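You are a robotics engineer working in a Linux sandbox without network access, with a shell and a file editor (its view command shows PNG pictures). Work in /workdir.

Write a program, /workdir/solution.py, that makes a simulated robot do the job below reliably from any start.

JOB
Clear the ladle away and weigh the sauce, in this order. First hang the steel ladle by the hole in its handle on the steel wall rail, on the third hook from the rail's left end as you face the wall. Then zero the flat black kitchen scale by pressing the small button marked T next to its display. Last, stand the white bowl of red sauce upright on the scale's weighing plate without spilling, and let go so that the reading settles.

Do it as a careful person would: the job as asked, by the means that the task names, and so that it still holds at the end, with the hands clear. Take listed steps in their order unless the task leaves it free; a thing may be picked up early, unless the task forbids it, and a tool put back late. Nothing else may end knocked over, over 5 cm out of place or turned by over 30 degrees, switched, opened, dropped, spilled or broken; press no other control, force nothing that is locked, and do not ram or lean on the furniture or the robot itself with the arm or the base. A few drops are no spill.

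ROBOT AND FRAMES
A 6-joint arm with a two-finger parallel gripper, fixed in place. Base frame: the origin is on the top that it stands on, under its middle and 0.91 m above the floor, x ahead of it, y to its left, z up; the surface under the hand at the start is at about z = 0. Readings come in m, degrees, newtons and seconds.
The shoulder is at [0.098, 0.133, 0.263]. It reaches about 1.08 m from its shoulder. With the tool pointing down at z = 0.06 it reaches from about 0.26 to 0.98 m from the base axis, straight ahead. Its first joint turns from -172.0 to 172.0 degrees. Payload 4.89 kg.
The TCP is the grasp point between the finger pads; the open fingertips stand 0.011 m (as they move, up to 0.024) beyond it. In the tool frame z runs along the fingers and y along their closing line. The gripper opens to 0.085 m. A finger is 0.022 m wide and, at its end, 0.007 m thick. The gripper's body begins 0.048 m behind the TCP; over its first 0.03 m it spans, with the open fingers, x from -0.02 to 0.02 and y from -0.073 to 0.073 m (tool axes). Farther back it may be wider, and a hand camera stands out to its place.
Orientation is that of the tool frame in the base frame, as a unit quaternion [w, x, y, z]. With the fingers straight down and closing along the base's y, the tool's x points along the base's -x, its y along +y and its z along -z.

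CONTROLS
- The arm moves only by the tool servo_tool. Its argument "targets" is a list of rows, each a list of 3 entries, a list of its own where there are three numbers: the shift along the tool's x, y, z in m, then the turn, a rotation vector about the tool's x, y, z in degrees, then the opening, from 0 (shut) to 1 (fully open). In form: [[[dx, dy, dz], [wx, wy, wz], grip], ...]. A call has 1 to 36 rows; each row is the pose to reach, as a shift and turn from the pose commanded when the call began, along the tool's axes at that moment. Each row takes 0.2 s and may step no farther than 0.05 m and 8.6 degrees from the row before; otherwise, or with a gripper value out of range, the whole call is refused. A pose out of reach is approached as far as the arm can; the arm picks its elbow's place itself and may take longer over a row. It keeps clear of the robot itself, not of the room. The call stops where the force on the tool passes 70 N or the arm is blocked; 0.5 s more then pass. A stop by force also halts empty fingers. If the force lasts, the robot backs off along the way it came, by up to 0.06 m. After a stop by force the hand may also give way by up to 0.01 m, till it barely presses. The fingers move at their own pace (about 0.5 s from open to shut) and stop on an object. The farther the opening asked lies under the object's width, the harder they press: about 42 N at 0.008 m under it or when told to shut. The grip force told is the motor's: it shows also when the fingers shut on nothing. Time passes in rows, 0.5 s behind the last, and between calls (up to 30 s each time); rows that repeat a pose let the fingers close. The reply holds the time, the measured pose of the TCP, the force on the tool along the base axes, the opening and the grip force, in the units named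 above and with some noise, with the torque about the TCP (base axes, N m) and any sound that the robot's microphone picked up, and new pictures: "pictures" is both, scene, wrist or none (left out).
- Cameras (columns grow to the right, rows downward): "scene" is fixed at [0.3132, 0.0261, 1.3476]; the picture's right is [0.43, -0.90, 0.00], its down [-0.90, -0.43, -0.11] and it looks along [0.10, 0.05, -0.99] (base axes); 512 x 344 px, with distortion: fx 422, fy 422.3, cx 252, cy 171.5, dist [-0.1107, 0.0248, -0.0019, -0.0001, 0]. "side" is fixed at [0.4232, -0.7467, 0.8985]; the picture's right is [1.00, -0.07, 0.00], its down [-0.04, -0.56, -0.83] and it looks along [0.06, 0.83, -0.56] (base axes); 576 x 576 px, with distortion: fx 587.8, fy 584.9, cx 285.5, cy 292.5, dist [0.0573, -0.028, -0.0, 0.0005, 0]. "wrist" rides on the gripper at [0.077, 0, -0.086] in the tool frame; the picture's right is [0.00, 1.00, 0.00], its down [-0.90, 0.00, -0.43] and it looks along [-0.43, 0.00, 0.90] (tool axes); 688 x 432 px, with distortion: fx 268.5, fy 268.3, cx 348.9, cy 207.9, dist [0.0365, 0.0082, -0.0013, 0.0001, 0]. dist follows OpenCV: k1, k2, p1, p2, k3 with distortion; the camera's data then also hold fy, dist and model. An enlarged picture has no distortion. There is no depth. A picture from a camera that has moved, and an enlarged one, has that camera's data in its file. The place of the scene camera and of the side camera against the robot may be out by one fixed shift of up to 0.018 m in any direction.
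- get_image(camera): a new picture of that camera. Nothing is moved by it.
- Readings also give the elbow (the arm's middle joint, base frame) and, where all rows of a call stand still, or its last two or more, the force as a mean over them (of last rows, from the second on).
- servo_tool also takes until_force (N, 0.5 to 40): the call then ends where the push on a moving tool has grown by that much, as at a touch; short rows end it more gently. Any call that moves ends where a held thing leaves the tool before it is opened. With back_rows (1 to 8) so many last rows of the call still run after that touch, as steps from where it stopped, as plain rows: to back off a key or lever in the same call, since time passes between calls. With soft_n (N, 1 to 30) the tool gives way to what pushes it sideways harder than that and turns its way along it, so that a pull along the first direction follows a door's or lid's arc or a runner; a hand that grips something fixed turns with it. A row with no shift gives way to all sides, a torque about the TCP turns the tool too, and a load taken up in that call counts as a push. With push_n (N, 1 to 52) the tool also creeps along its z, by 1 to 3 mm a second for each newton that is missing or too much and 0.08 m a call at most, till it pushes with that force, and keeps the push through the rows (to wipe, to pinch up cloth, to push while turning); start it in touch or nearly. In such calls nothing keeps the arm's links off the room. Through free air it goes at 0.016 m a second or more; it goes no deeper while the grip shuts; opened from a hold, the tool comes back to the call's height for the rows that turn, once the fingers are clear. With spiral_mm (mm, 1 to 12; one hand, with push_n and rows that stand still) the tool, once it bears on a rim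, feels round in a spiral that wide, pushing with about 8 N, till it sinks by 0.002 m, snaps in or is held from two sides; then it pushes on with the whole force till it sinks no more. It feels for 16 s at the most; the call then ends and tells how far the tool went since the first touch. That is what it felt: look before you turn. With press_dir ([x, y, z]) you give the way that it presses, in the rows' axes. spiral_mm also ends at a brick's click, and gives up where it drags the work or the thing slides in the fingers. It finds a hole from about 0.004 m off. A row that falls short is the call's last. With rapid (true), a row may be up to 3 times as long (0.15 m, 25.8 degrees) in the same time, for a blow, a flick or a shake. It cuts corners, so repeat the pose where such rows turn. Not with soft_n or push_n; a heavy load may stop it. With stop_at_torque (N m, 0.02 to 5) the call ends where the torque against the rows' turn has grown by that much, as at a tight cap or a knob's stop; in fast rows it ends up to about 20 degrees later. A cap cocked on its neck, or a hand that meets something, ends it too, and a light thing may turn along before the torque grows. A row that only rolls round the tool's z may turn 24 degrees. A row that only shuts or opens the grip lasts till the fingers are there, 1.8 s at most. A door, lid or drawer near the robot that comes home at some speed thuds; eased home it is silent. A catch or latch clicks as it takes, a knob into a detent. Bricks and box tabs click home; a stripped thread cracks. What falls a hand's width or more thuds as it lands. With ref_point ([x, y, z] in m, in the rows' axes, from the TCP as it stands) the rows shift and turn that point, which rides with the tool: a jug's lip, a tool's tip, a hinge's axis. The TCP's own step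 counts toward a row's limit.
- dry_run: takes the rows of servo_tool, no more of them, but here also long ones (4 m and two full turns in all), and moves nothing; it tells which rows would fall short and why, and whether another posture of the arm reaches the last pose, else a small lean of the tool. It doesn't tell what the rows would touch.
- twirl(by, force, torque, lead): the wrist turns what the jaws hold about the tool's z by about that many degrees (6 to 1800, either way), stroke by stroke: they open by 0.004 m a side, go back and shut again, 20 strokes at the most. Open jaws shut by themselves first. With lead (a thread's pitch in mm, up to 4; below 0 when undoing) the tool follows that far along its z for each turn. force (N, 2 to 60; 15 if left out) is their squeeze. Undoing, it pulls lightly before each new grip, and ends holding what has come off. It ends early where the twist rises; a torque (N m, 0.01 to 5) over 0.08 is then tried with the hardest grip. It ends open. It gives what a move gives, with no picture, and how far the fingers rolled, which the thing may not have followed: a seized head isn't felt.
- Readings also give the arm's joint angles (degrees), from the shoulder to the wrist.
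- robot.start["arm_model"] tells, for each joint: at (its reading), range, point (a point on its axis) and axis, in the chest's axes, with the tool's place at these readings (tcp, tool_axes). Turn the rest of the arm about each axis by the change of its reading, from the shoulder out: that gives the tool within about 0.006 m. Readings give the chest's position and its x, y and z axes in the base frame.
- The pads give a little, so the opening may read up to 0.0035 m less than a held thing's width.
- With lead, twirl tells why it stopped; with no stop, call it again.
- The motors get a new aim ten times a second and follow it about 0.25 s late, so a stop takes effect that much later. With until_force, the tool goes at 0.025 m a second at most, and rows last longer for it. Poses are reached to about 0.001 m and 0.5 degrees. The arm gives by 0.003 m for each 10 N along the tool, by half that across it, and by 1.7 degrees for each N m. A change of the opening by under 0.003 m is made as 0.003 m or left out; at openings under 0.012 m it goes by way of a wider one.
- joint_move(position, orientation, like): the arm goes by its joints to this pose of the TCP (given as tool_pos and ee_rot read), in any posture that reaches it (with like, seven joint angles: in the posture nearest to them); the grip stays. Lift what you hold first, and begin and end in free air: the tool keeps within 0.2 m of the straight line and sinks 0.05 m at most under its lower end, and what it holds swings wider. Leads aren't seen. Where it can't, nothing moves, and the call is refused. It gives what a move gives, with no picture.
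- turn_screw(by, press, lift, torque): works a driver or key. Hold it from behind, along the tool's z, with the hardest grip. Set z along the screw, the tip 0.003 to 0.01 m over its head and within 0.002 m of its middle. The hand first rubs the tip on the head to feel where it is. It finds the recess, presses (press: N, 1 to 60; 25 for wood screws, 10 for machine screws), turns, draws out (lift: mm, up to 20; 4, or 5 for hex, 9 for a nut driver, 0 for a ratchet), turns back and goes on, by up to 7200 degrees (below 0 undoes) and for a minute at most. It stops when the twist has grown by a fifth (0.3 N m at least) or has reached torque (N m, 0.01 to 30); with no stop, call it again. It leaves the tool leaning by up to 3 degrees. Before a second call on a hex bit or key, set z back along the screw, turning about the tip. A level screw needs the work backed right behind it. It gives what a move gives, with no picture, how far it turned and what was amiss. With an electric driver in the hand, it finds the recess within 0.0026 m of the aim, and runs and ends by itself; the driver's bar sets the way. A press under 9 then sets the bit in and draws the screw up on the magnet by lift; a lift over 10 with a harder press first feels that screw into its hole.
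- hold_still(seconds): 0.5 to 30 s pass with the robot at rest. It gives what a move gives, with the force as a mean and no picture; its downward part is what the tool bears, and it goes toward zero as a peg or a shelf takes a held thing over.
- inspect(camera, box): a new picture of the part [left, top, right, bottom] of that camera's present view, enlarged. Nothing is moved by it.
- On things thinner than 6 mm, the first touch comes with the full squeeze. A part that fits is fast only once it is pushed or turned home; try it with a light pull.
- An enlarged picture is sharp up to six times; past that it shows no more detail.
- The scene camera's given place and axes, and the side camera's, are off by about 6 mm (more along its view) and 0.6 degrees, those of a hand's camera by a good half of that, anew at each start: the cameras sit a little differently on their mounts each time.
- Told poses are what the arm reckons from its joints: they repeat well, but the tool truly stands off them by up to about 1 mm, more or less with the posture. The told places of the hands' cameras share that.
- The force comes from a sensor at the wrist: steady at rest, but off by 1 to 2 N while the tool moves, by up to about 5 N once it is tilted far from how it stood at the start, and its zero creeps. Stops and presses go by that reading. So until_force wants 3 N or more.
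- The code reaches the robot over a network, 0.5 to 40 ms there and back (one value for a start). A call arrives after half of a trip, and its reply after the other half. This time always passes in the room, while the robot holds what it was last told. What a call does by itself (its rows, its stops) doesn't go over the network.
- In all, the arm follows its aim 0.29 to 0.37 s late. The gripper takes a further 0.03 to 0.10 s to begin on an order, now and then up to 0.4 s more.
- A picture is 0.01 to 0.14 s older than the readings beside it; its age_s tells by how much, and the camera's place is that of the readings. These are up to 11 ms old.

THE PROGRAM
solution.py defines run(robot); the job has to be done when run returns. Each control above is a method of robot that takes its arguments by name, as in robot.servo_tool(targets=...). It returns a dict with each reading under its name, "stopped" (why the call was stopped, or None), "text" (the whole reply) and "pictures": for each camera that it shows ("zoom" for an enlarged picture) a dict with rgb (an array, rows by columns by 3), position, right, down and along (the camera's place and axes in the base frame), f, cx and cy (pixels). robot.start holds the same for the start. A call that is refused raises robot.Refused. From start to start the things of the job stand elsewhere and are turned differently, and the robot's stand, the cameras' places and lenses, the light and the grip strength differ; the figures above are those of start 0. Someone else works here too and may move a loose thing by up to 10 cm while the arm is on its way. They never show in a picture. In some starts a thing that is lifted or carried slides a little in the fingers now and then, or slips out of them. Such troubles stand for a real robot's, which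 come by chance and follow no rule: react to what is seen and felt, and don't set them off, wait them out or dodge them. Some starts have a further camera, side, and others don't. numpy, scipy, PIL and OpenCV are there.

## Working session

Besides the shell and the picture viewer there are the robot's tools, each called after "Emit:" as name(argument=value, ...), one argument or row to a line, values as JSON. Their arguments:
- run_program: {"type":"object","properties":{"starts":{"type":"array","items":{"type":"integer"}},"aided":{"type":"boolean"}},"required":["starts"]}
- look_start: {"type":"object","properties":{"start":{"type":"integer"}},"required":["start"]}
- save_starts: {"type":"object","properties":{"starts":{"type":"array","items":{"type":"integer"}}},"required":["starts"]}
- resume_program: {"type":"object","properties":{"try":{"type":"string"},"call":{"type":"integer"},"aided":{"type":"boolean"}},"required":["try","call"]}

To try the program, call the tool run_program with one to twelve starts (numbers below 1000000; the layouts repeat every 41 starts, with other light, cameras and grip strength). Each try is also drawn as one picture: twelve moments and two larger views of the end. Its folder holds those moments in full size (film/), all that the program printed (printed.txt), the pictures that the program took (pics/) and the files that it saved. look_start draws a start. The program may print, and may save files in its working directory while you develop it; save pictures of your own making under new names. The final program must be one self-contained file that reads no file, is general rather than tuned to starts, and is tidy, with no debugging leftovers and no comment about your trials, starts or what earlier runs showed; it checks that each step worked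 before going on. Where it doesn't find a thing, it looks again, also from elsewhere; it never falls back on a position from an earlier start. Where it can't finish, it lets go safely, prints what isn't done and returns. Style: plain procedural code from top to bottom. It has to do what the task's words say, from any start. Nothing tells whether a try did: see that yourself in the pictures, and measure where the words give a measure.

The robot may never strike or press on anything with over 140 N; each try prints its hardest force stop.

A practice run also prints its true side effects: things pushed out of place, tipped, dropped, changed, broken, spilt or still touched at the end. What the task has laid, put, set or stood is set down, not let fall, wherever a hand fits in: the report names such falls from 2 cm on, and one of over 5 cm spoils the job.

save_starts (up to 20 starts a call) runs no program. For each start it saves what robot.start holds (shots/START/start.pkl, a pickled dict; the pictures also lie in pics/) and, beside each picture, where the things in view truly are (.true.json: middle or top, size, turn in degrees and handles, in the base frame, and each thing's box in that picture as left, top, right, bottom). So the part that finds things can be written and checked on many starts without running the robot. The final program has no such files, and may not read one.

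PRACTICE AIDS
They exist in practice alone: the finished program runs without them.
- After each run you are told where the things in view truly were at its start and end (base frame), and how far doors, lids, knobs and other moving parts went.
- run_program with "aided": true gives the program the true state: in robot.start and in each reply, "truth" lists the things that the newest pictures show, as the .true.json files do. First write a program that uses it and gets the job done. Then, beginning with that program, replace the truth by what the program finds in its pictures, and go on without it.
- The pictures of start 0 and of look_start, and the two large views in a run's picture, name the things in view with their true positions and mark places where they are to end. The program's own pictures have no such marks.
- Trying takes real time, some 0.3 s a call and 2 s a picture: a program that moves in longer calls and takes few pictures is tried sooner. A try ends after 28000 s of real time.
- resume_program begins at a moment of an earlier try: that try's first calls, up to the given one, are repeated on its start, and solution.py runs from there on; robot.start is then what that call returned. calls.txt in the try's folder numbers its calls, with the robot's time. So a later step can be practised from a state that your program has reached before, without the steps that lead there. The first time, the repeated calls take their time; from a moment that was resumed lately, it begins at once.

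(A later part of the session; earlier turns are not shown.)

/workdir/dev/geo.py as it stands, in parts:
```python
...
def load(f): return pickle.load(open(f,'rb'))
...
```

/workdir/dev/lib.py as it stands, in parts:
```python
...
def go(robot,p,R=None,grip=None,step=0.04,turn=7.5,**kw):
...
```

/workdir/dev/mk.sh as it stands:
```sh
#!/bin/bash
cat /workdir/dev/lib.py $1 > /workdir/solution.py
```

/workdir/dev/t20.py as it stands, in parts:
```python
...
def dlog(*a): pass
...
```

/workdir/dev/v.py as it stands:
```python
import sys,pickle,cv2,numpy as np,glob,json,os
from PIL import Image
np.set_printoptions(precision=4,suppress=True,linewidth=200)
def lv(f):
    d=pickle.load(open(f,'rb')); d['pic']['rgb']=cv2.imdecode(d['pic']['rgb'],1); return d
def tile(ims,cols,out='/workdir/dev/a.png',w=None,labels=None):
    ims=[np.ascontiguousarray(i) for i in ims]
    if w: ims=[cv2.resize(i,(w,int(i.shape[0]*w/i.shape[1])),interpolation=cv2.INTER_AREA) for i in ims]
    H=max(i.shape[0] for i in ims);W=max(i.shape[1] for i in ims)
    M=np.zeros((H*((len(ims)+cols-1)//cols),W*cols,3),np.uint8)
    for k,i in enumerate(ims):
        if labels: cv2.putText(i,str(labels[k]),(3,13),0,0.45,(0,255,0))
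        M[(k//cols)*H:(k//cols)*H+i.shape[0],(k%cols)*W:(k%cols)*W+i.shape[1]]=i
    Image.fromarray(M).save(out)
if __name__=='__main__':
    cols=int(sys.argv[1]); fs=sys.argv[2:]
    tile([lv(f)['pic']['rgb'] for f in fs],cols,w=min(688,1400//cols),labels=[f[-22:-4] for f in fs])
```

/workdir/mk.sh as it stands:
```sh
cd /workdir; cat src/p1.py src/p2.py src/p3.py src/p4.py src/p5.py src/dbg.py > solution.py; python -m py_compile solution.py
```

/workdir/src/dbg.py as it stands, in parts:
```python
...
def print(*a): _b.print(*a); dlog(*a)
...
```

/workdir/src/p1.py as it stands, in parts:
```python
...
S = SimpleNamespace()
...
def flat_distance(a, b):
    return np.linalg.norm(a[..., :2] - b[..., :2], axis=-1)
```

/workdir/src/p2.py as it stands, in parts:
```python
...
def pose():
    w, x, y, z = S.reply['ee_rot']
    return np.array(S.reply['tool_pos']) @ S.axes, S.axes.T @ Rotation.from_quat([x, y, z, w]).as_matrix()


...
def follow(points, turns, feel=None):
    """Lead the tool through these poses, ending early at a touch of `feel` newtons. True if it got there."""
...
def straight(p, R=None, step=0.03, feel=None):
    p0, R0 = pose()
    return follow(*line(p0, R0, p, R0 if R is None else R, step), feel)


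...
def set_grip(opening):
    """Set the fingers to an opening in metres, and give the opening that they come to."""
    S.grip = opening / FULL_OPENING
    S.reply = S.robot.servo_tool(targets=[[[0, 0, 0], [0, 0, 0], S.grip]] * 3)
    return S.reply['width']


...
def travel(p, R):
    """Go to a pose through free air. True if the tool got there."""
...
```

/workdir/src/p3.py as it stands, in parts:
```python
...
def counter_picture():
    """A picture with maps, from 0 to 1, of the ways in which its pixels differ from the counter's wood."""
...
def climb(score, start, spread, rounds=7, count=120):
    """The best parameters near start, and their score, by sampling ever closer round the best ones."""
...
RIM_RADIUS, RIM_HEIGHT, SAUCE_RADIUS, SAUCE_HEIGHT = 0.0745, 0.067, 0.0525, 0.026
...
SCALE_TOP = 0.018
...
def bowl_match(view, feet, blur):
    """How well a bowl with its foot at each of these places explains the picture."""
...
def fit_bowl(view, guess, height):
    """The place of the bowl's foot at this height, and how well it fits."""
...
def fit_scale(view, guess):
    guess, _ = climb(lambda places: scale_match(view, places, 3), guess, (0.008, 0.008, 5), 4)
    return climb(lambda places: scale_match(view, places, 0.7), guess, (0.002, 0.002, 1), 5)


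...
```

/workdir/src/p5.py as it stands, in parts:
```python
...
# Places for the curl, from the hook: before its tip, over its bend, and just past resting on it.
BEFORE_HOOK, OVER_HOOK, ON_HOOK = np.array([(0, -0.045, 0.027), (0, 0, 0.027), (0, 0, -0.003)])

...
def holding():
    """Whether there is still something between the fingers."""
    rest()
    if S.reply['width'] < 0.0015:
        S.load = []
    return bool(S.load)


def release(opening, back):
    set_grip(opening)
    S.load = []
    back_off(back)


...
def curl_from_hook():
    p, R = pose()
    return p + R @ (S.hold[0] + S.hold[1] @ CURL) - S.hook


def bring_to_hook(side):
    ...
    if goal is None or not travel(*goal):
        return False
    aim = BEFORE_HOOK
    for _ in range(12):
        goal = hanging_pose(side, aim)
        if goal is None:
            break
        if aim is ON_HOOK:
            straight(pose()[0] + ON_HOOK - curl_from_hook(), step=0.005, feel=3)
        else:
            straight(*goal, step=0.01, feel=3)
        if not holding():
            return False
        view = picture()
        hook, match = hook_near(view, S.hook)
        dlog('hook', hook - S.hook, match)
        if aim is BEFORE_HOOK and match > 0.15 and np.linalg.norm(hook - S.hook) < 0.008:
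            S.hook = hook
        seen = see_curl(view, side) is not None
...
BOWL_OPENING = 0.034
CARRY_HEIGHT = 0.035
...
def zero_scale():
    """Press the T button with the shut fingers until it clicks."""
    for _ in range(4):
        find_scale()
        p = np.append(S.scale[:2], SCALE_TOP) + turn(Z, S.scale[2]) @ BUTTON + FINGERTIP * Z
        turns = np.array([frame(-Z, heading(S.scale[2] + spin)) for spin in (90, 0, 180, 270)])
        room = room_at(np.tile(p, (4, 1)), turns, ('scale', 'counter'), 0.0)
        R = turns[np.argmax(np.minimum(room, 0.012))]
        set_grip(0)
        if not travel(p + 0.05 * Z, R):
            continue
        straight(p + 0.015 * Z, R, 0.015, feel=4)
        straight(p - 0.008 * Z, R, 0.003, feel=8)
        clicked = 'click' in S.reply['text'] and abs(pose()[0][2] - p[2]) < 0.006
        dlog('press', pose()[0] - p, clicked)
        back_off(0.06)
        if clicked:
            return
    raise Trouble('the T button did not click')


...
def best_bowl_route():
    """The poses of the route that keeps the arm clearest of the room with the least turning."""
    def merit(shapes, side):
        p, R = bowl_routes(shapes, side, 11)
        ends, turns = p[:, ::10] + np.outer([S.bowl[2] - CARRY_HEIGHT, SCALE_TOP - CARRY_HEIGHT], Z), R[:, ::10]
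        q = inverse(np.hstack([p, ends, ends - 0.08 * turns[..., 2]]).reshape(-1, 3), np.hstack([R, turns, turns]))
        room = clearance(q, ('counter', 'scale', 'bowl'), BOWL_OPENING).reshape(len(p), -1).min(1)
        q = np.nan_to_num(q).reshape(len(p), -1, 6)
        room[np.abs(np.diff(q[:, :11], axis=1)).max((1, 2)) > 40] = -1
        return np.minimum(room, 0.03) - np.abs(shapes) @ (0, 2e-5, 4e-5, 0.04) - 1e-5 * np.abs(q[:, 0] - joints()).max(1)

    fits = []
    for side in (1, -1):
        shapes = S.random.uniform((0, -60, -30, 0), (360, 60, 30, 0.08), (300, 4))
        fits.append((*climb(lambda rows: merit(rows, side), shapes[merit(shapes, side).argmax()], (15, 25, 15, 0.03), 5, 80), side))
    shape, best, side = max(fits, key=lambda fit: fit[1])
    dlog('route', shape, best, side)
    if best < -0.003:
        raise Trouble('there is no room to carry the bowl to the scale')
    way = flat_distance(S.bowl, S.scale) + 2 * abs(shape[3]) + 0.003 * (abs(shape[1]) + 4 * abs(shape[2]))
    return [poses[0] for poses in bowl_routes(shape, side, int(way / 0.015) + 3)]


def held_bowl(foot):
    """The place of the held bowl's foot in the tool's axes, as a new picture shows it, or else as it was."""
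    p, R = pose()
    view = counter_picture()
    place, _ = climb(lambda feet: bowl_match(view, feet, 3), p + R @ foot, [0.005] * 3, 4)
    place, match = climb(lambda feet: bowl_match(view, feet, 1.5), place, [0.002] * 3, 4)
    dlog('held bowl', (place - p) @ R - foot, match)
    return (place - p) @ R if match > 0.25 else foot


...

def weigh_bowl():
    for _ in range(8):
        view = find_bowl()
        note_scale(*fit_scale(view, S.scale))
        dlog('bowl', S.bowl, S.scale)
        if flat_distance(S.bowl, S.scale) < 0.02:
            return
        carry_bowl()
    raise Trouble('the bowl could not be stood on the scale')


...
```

```bash
cd /workdir && python - <<'E'
s=open('src/p5.py').read()
s=s.replace('''    for side in (1, -1):
        shapes = S.random.uniform((0, -60, -30, 0), (360, 60, 30, 0.08), (300, 4))
        fits.append((*climb(lambda rows: merit(rows, side), shapes[merit(shapes, side).argmax()], (15, 25, 15, 0.03), 5, 80), side))
''','''    for side, detour in ((1, 0), (-1, 0), (1, 0.12), (-1, 0.12)):
        shapes = np.mgrid[0:360:15, -40:41:40, 0:1, 0:1].reshape(4, -1).T + (S.random.uniform(0, 15), 0, 0, detour)
        guess = shapes[merit(shapes, side).argmax()]
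        fits.append((*climb(lambda rows: merit(rows, side), guess, (15, 25, 15, 0.03), 5, 60), side))
''')
a=s.index('def held_bowl('); b=s.index('def weigh_bowl(')
s=s[:a]+'''def held_bowl(view, foot):
    """The place of the held bowl's foot in the tool's axes, as the picture shows it, or else as it was."""
    p, R = pose()
    place, _ = climb(lambda feet: bowl_match(view, feet, 3), p + R @ foot, [0.005] * 3, 4)
    place, match = climb(lambda feet: bowl_match(view, feet, 1.5), place, [0.002] * 3, 4)
    dlog('held bowl', (place - p) @ R - foot, match)
    return (place - p) @ R if match > 0.25 else foot


def take_bowl(p, R):
    """Pinch the rim with the tool at this pose, if the bowl is still in its place. True if the fingers have it."""
    set_grip(BOWL_OPENING)
    if not travel(p - 0.07 * R[:, 2], R):
        return False
    foot, match = fit_bowl(counter_picture(), S.bowl, S.bowl[2])
    dlog('bowl again', foot - S.bowl, match)
    if match < 0.33 or flat_distance(foot, S.bowl) > 0.006:
        return False
    straight(p, R, 0.01, feel=5)
    if np.linalg.norm(pose()[0] - p) < 0.004 and 0.004 < set_grip(0) < 0.02:
        S.load = [((S.bowl + 0.04 * Z - p) @ R, RIM_RADIUS)]
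        return True
    release(BOWL_OPENING, 0.09)
    return False


def set_bowl_down():
    """Lower the bowl until it stands, and let go."""
    p, _ = pose()
    straight(p * (1, 1, 0) + (RIM_HEIGHT - 0.008) * Z, step=0.004, feel=4)
    set_grip(S.reply['width'] + 0.003)
    release(BOWL_OPENING, 0.09)


def carry_bowl():
    """Take the bowl by its rim and stand it on the weighing plate."""
    points, turns = best_bowl_route()
    p, R = points[0] + (S.bowl[2] - CARRY_HEIGHT) * Z, turns[0]
    if not take_bowl(p, R):
        return
    foot = (S.bowl - p) @ R
    if straight(points[0], R, 0.005) and holding():
        foot = held_bowl(counter_picture(), foot)
        follow(points, turns)
    for _ in range(4):
        if not holding():
            release(BOWL_OPENING, 0.06)
            return
        view = counter_picture()
        foot = held_bowl(view, foot)
        dlog('scale under bowl', fit_scale(view, S.scale), S.scale)
        p, R = pose()
        goal = np.append(S.scale[:2], CARRY_HEIGHT) - R @ foot
        if flat_distance(goal, p) < 0.006:
            break
        straight(goal, step=0.01)
    p, R = pose()
    S.bowl = (p + R @ foot) * (1, 1, 0)
    set_bowl_down()
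    S.loose['bowl'] = S.bowl, S.bowl + (SCALE_TOP + RIM_HEIGHT) * Z, RIM_RADIUS


'''+s[b:]
s=s.replace("np.array([(0, -0.045, 0.027), (0, 0, 0.027), (0, 0, -0.003)])","np.array([(0, -0.045, 0.027), (0, 0, 0.027), (0, 0, 0.001)])")
s=s.replace("straight(pose()[0] + ON_HOOK - curl_from_hook(), step=0.005, feel=3)","straight(pose()[0] + ON_HOOK - curl_from_hook(), step=0.005, feel=6)")
s=s.replace("straight(*goal, step=0.01, feel=3)","straight(*goal, step=0.01, feel=6)")
s=s.replace('''        straight(p + 0.015 * Z, R, 0.015, feel=4)
''','''        place, match = fit_scale(counter_picture(), S.scale)
        dlog('scale again', place - S.scale, match)
        if match < 0.3 or flat_distance(place, S.scale) > 0.004:
            continue
        straight(p + 0.015 * Z, R, 0.015, feel=5)
''')
open('src/p5.py','w').write(s)
E
sh mk.sh; cat > lg.sh <<'E'
for f in runs/$1*/log.txt; do echo "== $f"; grep -v "^  \(servo\|joint\|hold_\|pic\)\|^hang room\|^hook" $f | cut -c1-150; grep "^  \(servo\|joint\).*stopped" $f | cut -c1-170; done
E
```

```text
(no output)
```

Emit:
run_program(
  starts=[46,42,44],
  aided=true,
)

```text
start 46: the program ran to its end; ended at 153 s after 90 calls; force stops 0; side effects: none; picture: runs/021_start46/film.png
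truly, at the start (base frame, m): sauce ladle middle [0.45, 0.108, 0.03], turned 75.0 degrees; third utensil rail hook top [0.35, 0.339, 0.515], turned 0.0 degrees; kitchen scale tare button middle [0.874, -0.136, 0.019], slid to -0.0 (shut 0.0, open 0.002); small bowl middle [0.456, -0.11, 0.034], turned 166.0 degrees; kitchen scale pan top [0.819, -0.032, 0.018], turned 0.0 degrees; left wall cupboard door middle [0.6, 0.077, 0.969], turned to 0.0 degrees (shut 0.0, open 108.0)
truly, at the end (base frame, m): sauce ladle middle [0.339, 0.343, 0.42], turned 26.0 degrees; third utensil rail hook top [0.35, 0.339, 0.515], turned 0.0 degrees; kitchen scale tare button middle [0.874, -0.136, 0.019], slid to -0.0 (shut 0.0, open 0.002); small bowl middle [0.814, -0.027, 0.052], turned 170.0 degrees; kitchen scale pan top [0.819, -0.032, 0.018], turned 0.0 degrees; blender speed dial middle [0.75, 0.165, 0.085], turned to 0.0 degrees (shut 0.0, open 120.0); kitchen scale middle [0.819, -0.05, 0.009], turned 0.0 degrees; blender jug middle [0.775, 0.258, 0.253], turned 0.0 degrees; blender drive middle [0.75, 0.258, 0.147], turned to -0.0 degrees (shut 0.0, open 180.0); stand mixer beater middle [1.06, 0.048, 0.131], turned to 0.0 degrees (shut 0.0, open 180.0); blender lid middle [0.75, 0.258, 0.362], turned 0.0 degrees; mixer bowl middle [1.078, 0.048, 0.116], turned 0.0 degrees; blender middle [0.75, 0.258, 0.075], turned 0.0 degrees; stand mixer head middle [1.06, 0.129, 0.286], turned to 0.0 degrees (shut 0.0, open 50.0); stand mixer middle [1.06, 0.118, 0.112], turned 0.0 degrees; kitchen unit cupboard drawer middle [0.887, 0.025, -0.132], slid to 0.0 (shut 0.0, open 0.475)
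truly, parts that move: kitchen scale tare button slides from 0 (shut) to 2 (open) mm: -0 at the start, -0 to 1.6 on the way, -0 at the end; left wall cupboard door turns from 0 (shut) to 108 (open) degrees: 0 at the start, 0 to 0 on the way, 0 at the end; spray bottle trigger turns from 0 (shut) to 20 (open) degrees: -0 at the start, -0 to -0 on the way, -0 at the end; blender speed dial turns from 0 (shut) to 120 (open) degrees: 0 at the start, 0 to 0 on the way, 0 at the end; blender drive turns from 0 (shut) to 180 (open) degrees: -0 at the start, -0 to -0 on the way, -0 at the end; top kitchen unit drawer slides from 0 (shut) to 475 (open) mm: 0 at the start, 0 to 0 on the way, 0 at the end; second kitchen unit drawer slides from 0 (shut) to 475 (open) mm: 0 at the start, 0 to 0 on the way, 0 at the end; stand mixer beater turns from 0 (shut) to 180 (open) degrees: 0 at the start, 0 to 0 on the way, 0 at the end
Done: the ladle hangs on the third hook, the scale was zeroed, and the bowl stands on it.

start 42: the program ran to its end; ended at 147 s after 93 calls; force stops 0; side effects: none; picture: runs/021_start42/film.png
truly, at the start (base frame, m): sauce ladle middle [0.563, 0.084, 0.03], turned -114.0 degrees; third utensil rail hook top [0.4, 0.289, 0.515], turned 0.0 degrees; kitchen scale tare button middle [0.934, -0.186, 0.019], slid to -0.0 (shut 0.0, open 0.002); small bowl middle [0.59, -0.198, 0.034], turned -76.0 degrees; kitchen scale pan top [0.879, -0.082, 0.018], turned 0.0 degrees; spray bottle trigger middle [0.123, 0.238, 0.225], turned to -0.0 degrees (shut 0.0, open 20.0)
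truly, at the end (base frame, m): sauce ladle middle [0.39, 0.293, 0.42], turned 25.0 degrees; third utensil rail hook top [0.4, 0.289, 0.515], turned 0.0 degrees; kitchen scale tare button middle [0.934, -0.186, 0.019], slid to -0.0 (shut 0.0, open 0.002); small bowl middle [0.878, -0.089, 0.052], turned -76.0 degrees; kitchen scale pan top [0.879, -0.082, 0.018], turned 0.0 degrees; blender speed dial middle [0.8, 0.115, 0.085], turned to 0.0 degrees (shut 0.0, open 120.0); kitchen scale middle [0.879, -0.1, 0.009], turned 0.0 degrees; blender jug middle [0.825, 0.208, 0.253], turned 0.0 degrees; blender drive middle [0.8, 0.208, 0.147], turned to -0.0 degrees (shut 0.0, open 180.0); blender lid middle [0.8, 0.208, 0.362], turned 0.0 degrees; stand mixer beater middle [1.11, -0.002, 0.131], turned to 0.0 degrees (shut 0.0, open 180.0); stand mixer head middle [1.11, 0.079, 0.286], turned to 0.0 degrees (shut 0.0, open 50.0); blender middle [0.8, 0.208, 0.075], turned 0.0 degrees; mixer bowl middle [1.128, -0.002, 0.116], turned 0.0 degrees; stand mixer middle [1.11, 0.068, 0.112], turned 0.0 degrees; kitchen unit cupboard drawer middle [0.937, -0.025, -0.132], slid to 0.0 (shut 0.0, open 0.475)
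truly, parts that move: kitchen scale tare button slides from 0 (shut) to 2 (open) mm: -0 at the start, -0 to 1.4 on the way, -0 at the end; spray bottle trigger turns from 0 (shut) to 20 (open) degrees: -0 at the start, -0 to -0 on the way, -0 at the end; blender speed dial turns from 0 (shut) to 120 (open) degrees: 0 at the start, 0 to 0 on the way, 0 at the end; blender drive turns from 0 (shut) to 180 (open) degrees: -0 at the start, -0 to -0 on the way, -0 at the end; top kitchen unit drawer slides from 0 (shut) to 475 (open) mm: 0 at the start, 0 to 0 on the way, 0 at the end; kitchen unit cupboard drawer slides from 0 (shut) to 475 (open) mm: 0 at the start, 0 to 0 on the way, 0 at the end; second kitchen unit drawer slides from 0 (shut) to 475 (open) mm: 0 at the start, 0 to 0 on the way, 0 at the end; stand mixer beater turns from 0 (shut) to 180 (open) degrees: 0 at the start, 0 to 0 on the way, 0 at the end
Done: the ladle hangs on the third hook, the scale was zeroed, and the bowl stands on it.

start 44: the program ran to its end; ended at 169 s after 103 calls; force stops 0; side effects: none; picture: runs/021_start44/film.png
truly, at the start (base frame, m): sauce ladle middle [0.53, 0.181, 0.03], turned 93.0 degrees; third utensil rail hook top [0.4, 0.289, 0.515], turned 0.0 degrees; kitchen scale tare button middle [0.773, -0.186, 0.019], slid to -0.0 (shut 0.0, open 0.002); small bowl middle [0.418, -0.18, 0.034], turned -74.0 degrees; kitchen scale pan top [0.718, -0.082, 0.018], turned 0.0 degrees
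truly, at the end (base frame, m): sauce ladle middle [0.39, 0.294, 0.421], turned 33.0 degrees; third utensil rail hook top [0.4, 0.289, 0.515], turned 0.0 degrees; kitchen scale tare button middle [0.773, -0.186, 0.019], slid to -0.0 (shut 0.0, open 0.002); small bowl middle [0.715, -0.081, 0.052], turned -70.0 degrees; kitchen scale pan top [0.718, -0.082, 0.018], turned 0.0 degrees; kitchen scale middle [0.718, -0.1, 0.009], turned 0.0 degrees; blender speed dial middle [0.8, 0.115, 0.085], turned to 0.0 degrees (shut 0.0, open 120.0); blender jug middle [0.825, 0.208, 0.253], turned 0.0 degrees; blender drive middle [0.8, 0.208, 0.147], turned to -0.0 degrees (shut 0.0, open 180.0); blender lid middle [0.8, 0.208, 0.362], turned 0.0 degrees; blender middle [0.8, 0.208, 0.075], turned 0.0 degrees; stand mixer beater middle [1.11, -0.002, 0.131], turned to 0.0 degrees (shut 0.0, open 180.0); mixer bowl middle [1.128, -0.002, 0.116], turned 0.0 degrees; stand mixer head middle [1.11, 0.079, 0.286], turned to 0.0 degrees (shut 0.0, open 50.0); kitchen unit cupboard drawer middle [0.937, -0.025, -0.132], slid to 0.0 (shut 0.0, open 0.475)
truly, parts that move: kitchen scale tare button slides from 0 (shut) to 2 (open) mm: -0 at the start, -0 to 1.6 on the way, -0 at the end; blender speed dial turns from 0 (shut) to 120 (open) degrees: 0 at the start, 0 to 0 on the way, 0 at the end; blender drive turns from 0 (shut) to 180 (open) degrees: -0 at the start, -0 to -0 on the way, -0 at the end; top kitchen unit drawer slides from 0 (shut) to 475 (open) mm: 0 at the start, 0 to 0 on the way, 0 at the end; second kitchen unit drawer slides from 0 (shut) to 475 (open) mm: 0 at the start, 0 to 0 on the way, 0 at the end; kitchen unit cupboard drawer slides from 0 (shut) to 475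 (open) mm: 0 at the start, 0 to 0 on the way, 0 at the end; stand mixer beater turns from 0 (shut) to 180 (open) degrees: 0 at the start, 0 to 0 on the way, 0 at the end; stand mixer head turns from 0 (shut) to 50 (open) degrees: 0 at the start, 0 to 0 on the way, 0 at the end
Done: the ladle hangs on the third hook, the scale was zeroed, and the bowl stands on it.
```

```bash
cd /workdir && sh lg.sh 021; grep "pic" runs/021_start46/log.txt | tail -7
```

```text
== runs/021_start42/log.txt
ladle [   0.5776    0.1178 -113.8052    2.5355] 0.6337716339619256
grip room False 0.04698318339073697
ladle [   0.5762    0.12   -115.3359   67.4199] 0.5362551459431137
grip room True 0.01958460951833564
curl [ 0.0552  0.0139 -0.0026 17.7468 12.3302] 0.6051077121734338 [ 0.2156 -0.1231 -0.4539]
curl [ 0.0562  0.014  -0.0036 19.4529 12.9031] 0.5292735458593529 [-0.0019 -0.0454  0.029 ]
curl [ 0.0561  0.0135 -0.0029 18.9341 12.3775] 0.5933989473138107 [-0.0001 -0.0003  0.0271]
curl [ 0.0563  0.0134 -0.0036 19.6832 12.3931] 0.41664960539903256 [ 0.0002 -0.0005  0.0034]
hangs [183.6779  -0.8847   4.1773  -0.0028   0.0021   0.0028] 0.5860964891972483
scale again [ 0.0006  0.0003 -0.0959] 0.5882399923914187
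press [ 0.0008 -0.0005 -0.0022] True
bowl [ 0.5893 -0.1977  0.    ] [ 0.876  -0.0794 -0.0502]
route [274.1192  -0.1132  -0.6091   0.0562] 0.02700711582872931 1
bowl again [0.0005 0.0017 0.    ] 0.6336369885853151
held bowl [ 0.0012 -0.0014  0.0009] 0.4590712630166205
held bowl [-0.0029 -0.0087  0.0075] 0.45305335591784845
scale under bowl (array([ 0.8801, -0.0817, -0.4661]), np.float64(0.5757402638765926)) [ 0.876  -0.0794 -0.0502]
held bowl [0.0004 0.     0.    ] 0.44654926430255987
scale under bowl (array([ 0.8802, -0.0819, -0.4737]), np.float64(0.543515961005006)) [ 0.876  -0.0794 -0.0502]
bowl [ 0.8773 -0.0867  0.018 ] [ 0.876  -0.0794 -0.0502]
Done: the ladle hangs on the third hook, the scale was zeroed, and the bowl stands on it.
  servo t=70 [0.398 0.281 0.462] [-17 -21   0 123  52  16  27] w 0.0034 F [-2.6, -4.1, -1.0] stopped in row 6: the force on the tool changed by as much as was asked; the 
  servo t=99 [ 0.933 -0.185  0.043] [-21  73   0  33 105  90  69] w 0.0 F [-0.3, 0.4, 1.8] stopped in row 8: the force on the tool changed by as much as was asked; the co
  servo t=136 [ 0.882 -0.162  0.083] [-25  63   0  46 101  74 150] w 0.0099 F [-0.5, -0.6, -3.2] stopped in row 8: the force on the tool changed by as much as was asked; 
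== runs/021_start44/log.txt
ladle [ 0.5294  0.1478 92.4202  2.3839] 0.6235559287039852
grip room False 0.046983183390736996
ladle [  0.6035   0.2365 -76.8047 -76.1383] 0.36741216398801096
ladle [ 0.6126  0.1548 87.3154 39.9322] 0.5489921184192162
ladle [ 0.6144  0.1511 87.2008 36.5071] 0.5596997557669368
grip room False 0.041266127099815246
ladle [ 0.6067  0.1565 77.8274 66.5017] 0.5396377491223534
grip room True 0.0469772079320452
curl [ 0.0542  0.0117 -0.0029 18.18   10.8179] 0.5556041250479649 [ 0.1844 -0.1881 -0.4552]
curl [ 0.0541  0.0143 -0.0009 18.8504 12.9551] 0.6056035779491812 [ 0.0037 -0.0441  0.0287]
curl [ 0.0543  0.0143 -0.0011 17.3521 12.9687] 0.5690427650436546 [0.0004 0.0002 0.0275]
curl [ 0.0547  0.0142 -0.0016 18.6219 12.8176] 0.4186391259660508 [ 0.0001 -0.0006  0.0034]
hangs [181.6499  -2.123    3.0645  -0.0007   0.       0.0045] 0.5670389966965538
scale again [ 0.0008 -0.0008 -0.3664] 0.5706709591589894
press [ 0.0003  0.0001 -0.0032] True
bowl [ 0.4198 -0.1741  0.    ] [ 0.7192 -0.0734  0.3772]
route [200.1291   0.       0.       0.    ] 0.029527939457433663 -1
bowl again [ 0.0009 -0.0004  0.    ] 0.6462599398987819
held bowl [0.0012 0.0057 0.0072] 0.4820277540457466
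held bowl [-0.0003 -0.0003  0.0003] 0.456316000299437
scale under bowl (array([ 0.7173, -0.0738,  0.6288]), np.float64(0.19599344130963858)) [ 0.7192 -0.0734  0.3772]
held bowl [-0.0001  0.0041  0.0035] 0.45541545284644736
scale under bowl (array([ 0.718 , -0.0735,  0.659 ]), np.float64(0.20130809287748208)) [ 0.7192 -0.0734  0.3772]
bowl [ 0.7174 -0.0722  0.018 ] [ 0.7192 -0.0734  0.3772]
Done: the ladle hangs on the third hook, the scale was zeroed, and the bowl stands on it.
  servo t=103 [0.396 0.283 0.464] [-17 -21   0 122  50  16  25] w 0.0036 F [-3.1, -6.3, 6.9] stopped in row 6: the force on the tool changed by as much as was asked; the 
  servo t=127 [ 0.775 -0.177  0.042] [-25  50   0  80 130  90  66] w 0.0 F [1.2, 0.6, 1.6] stopped in row 8: the force on the tool changed by as much as was asked; the co
  servo t=160 [ 0.646 -0.102  0.087] [-29  30   0 118 160  77  42] w 0.0101 F [0.9, -1.2, -3.2] stopped in row 7: the force on the tool changed by as much as was asked; t
== runs/021_start46/log.txt
ladle [ 0.4395  0.0714 74.7241  0.2791] 0.6378347620929957
grip room False 0.04521764464337188
ladle [ 0.4473  0.0745 58.6344 38.9104] 0.6072955015396307
grip room True 0.022428663757511007
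curl [ 0.0516  0.0133  0.0018 17.8805 12.1705] 0.5293953110651844 [ 0.0586 -0.303  -0.4568]
curl [ 0.0526  0.014  -0.0016 19.0393 12.5415] 0.6198552278671202 [-0.0007 -0.0477  0.029 ]
curl [ 0.0525  0.0144 -0.001  20.0405 13.0121] 0.6147949578737928 [ 0.0006 -0.      0.027 ]
curl [ 0.0524  0.0142 -0.0014 16.3756 13.0482] 0.44898455482355604 [ 0.0002 -0.0007  0.005 ]
hangs [186.0711  -2.0953   3.609   -0.0028  -0.001    0.0026] 0.5784494486742966
scale again [ 0.0006 -0.001  -0.2895] 0.5814055802946998
press [ 0.0007 -0.0003 -0.0023] True
bowl [ 0.456  -0.1098  0.    ] [ 0.8156 -0.0295  0.2081]
route [289.4934   3.1683   0.2027   0.1009] 0.024627069116211816 -1
bowl again [-0.0006 -0.0015  0.    ] 0.6213612779124924
held bowl [0.0006 0.0015 0.0019] 0.414637213262486
held bowl [ 0.0022 -0.0052 -0.0048] 0.4130467473222781
scale under bowl (array([ 0.8198, -0.033 , -0.7449]), np.float64(0.5380254067301762)) [ 0.8156 -0.0295  0.2081]
bowl [ 0.8146 -0.0277  0.018 ] [ 0.8156 -0.0295  0.2081]
Done: the ladle hangs on the third hook, the scale was zeroed, and the bowl stands on it.
  servo t=68 [0.348 0.323 0.469] [ -9 -33   0 130  83  18  61] w 0.0036 F [-5.9, -3.6, 1.0] stopped in row 6: the force on the tool changed by as much as was asked; the c
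  servo t=96 [ 0.875 -0.136  0.043] [-19  61   0  58 118  90  71] w 0.0 F [0.1, 0.1, 2.4] stopped in row 8: the force on the tool changed by as much as was asked; the com
  servo t=136 [ 0.843 -0.095  0.085] [-20  57   0  56 101  78 -45] w 0.012 F [-1.6, 0.4, -4.7] stopped in row 6: the force on the tool changed by as much as was asked; th
  pic 11 find_scale>look_at>counter_picture
  pic 12 zero_scale>counter_picture
  pic 13 find_bowl>look_at>counter_picture
  pic 14 carry_bowl>take_bowl>counter_picture
  pic 15 weigh_bowl>carry_bowl>counter_picture
  pic 16 weigh_bowl>carry_bowl>counter_picture
  pic 17 find_bowl>look_at>counter_picture
```

View /workdir/runs/021_start46/film.png

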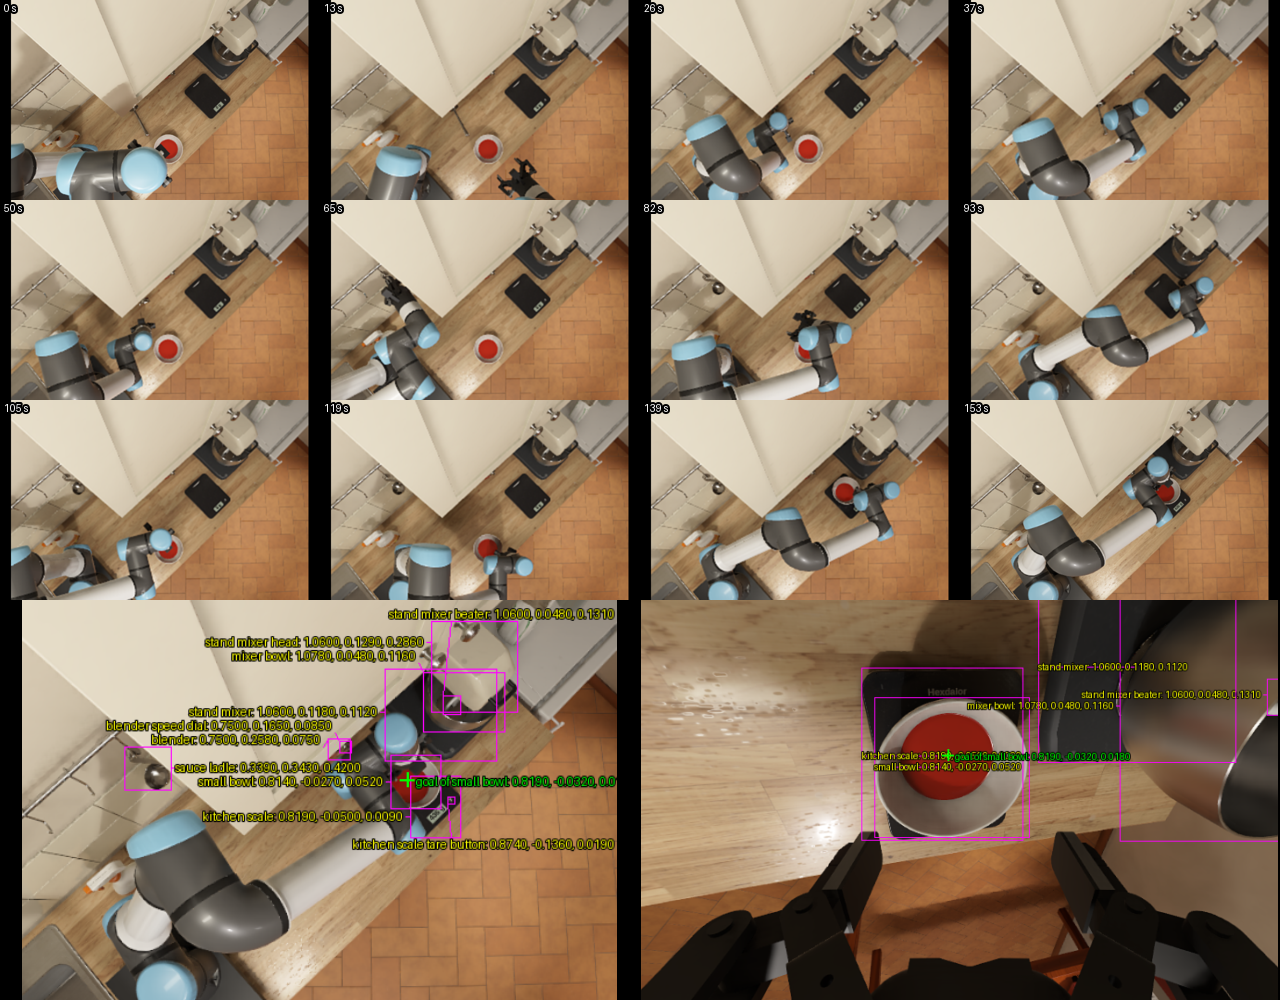

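```bash
cd /workdir/dev && cat > t23.py <<'E'
from h import *
import sys
for f in sys.argv[1:]:
    d=pickle.load(open(f,'rb'))
    for t in d['truth'] or []:
        if t['name']=='sauce ladle': print(f[-22:],d['who'][-30:],{k:v for k,v in t.items() if k not in('name','box')})
E
python t23.py ../runs/021_start44/v0[4-9].pkl ../runs/021_start46/v0[45].pkl ../runs/021_start42/v0[45].pkl; grep pic ../runs/021_start44/log.txt | tr '\n' ' '; python v.py 2 ../runs/021_start44/v0[5-8].pkl ../runs/021_start44/v1[89].pkl
```

```text
ns/021_start44/v04.pkl _ladle>look_at>counter_picture {'centre': [0.53, 0.181, 0.03], 'size': [0.201, 0.056, 0.059], 'yaw': 93.0, 'tilt': 0, 'foot_top_z': [0.0, 0.059], 'handles': [[0.531, 0.142, 0.019]]}
ns/021_start44/v05.pkl _ladle>look_at>counter_picture {'centre': [0.626, 0.185, 0.026], 'size': [0.201, 0.056, 0.059], 'yaw': 87.0, 'tilt': 35, 'foot_top_z': [-0.015, 0.068], 'handles': [[0.617, 0.147, 0.017]]}
ns/021_start44/v06.pkl _ladle>look_at>counter_picture {'centre': [0.626, 0.185, 0.026], 'size': [0.201, 0.056, 0.059], 'yaw': 87.0, 'tilt': 35, 'foot_top_z': [-0.015, 0.068], 'handles': [[0.617, 0.147, 0.017]]}
ns/021_start44/v07.pkl _ladle>look_at>counter_picture {'centre': [0.626, 0.185, 0.026], 'size': [0.201, 0.056, 0.059], 'yaw': 87.0, 'tilt': 35, 'foot_top_z': [-0.015, 0.068], 'handles': [[0.617, 0.147, 0.017]]}
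ns/021_start44/v08.pkl _ladle>look_at>counter_picture {'centre': [0.63, 0.187, 0.024], 'size': [0.201, 0.056, 0.059], 'yaw': 78.0, 'tilt': 51, 'foot_top_z': [-0.019, 0.068], 'handles': [[0.613, 0.151, 0.017]]}
ns/021_start44/v09.pkl hang_ladle {'centre': [0.636, 0.182, 0.07], 'size': [0.201, 0.056, 0.059], 'yaw': 65.0, 'tilt': 88, 'foot_top_z': [0.03, 0.111], 'handles': [[0.61, 0.152, 0.067]]}
ns/021_start46/v04.pkl _ladle>look_at>counter_picture {'centre': [0.45, 0.108, 0.03], 'size': [0.201, 0.056, 0.059], 'yaw': 75.0, 'tilt': 0, 'foot_top_z': [0.0, 0.059], 'handles': [[0.439, 0.071, 0.019]]}
ns/021_start46/v05.pkl _ladle>look_at>counter_picture {'centre': [0.476, 0.104, 0.026], 'size': [0.201, 0.056, 0.059], 'yaw': 59.0, 'tilt': 35, 'foot_top_z': [-0.015, 0.068], 'handles': [[0.45, 0.075, 0.017]]}
ns/021_start42/v04.pkl _ladle>look_at>counter_picture {'centre': [0.563, 0.084, 0.03], 'size': [0.201, 0.056, 0.059], 'yaw': -114.0, 'tilt': 0, 'foot_top_z': [0.0, 0.059], 'handles': [[0.58, 0.119, 0.019]]}
ns/021_start42/v05.pkl _ladle>look_at>counter_picture {'centre': [0.549, 0.092, 0.024], 'size': [0.201, 0.056, 0.059], 'yaw': -115.0, 'tilt': 51, 'foot_top_z': [-0.019, 0.068], 'handles': [[0.573, 0.123, 0.017]]}
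  pic 1 find_hook   pic 2 find_hook   pic 3 survey>overview>counter_picture   pic 4 find_ladle>look_at>counter_picture   pic 5 find_ladle>look_at>counter_picture   pic 6 find_ladle>look_at>counter_picture   pic 7 find_ladle>look_at>counter_picture   pic 8 find_ladle>look_at>counter_picture   pic 9 hang_ladle   pic 10 hang_ladle>bring_to_hook   pic 11 hang_ladle>bring_to_hook   pic 12 hang_ladle>bring_to_hook   pic 13 hang_ladle>ladle_hangs   pic 14 find_scale>look_at>counter_picture   pic 15 zero_scale>counter_picture   pic 16 find_bowl>look_at>counter_picture   pic 17 carry_bowl>take_bowl>counter_picture   pic 18 weigh_bowl>carry_bowl>counter_picture   pic 19 weigh_bowl>carry_bowl>counter_picture   pic 20 weigh_bowl>carry_bowl>counter_picture   pic 21 find_bowl>look_at>counter_picture 
```

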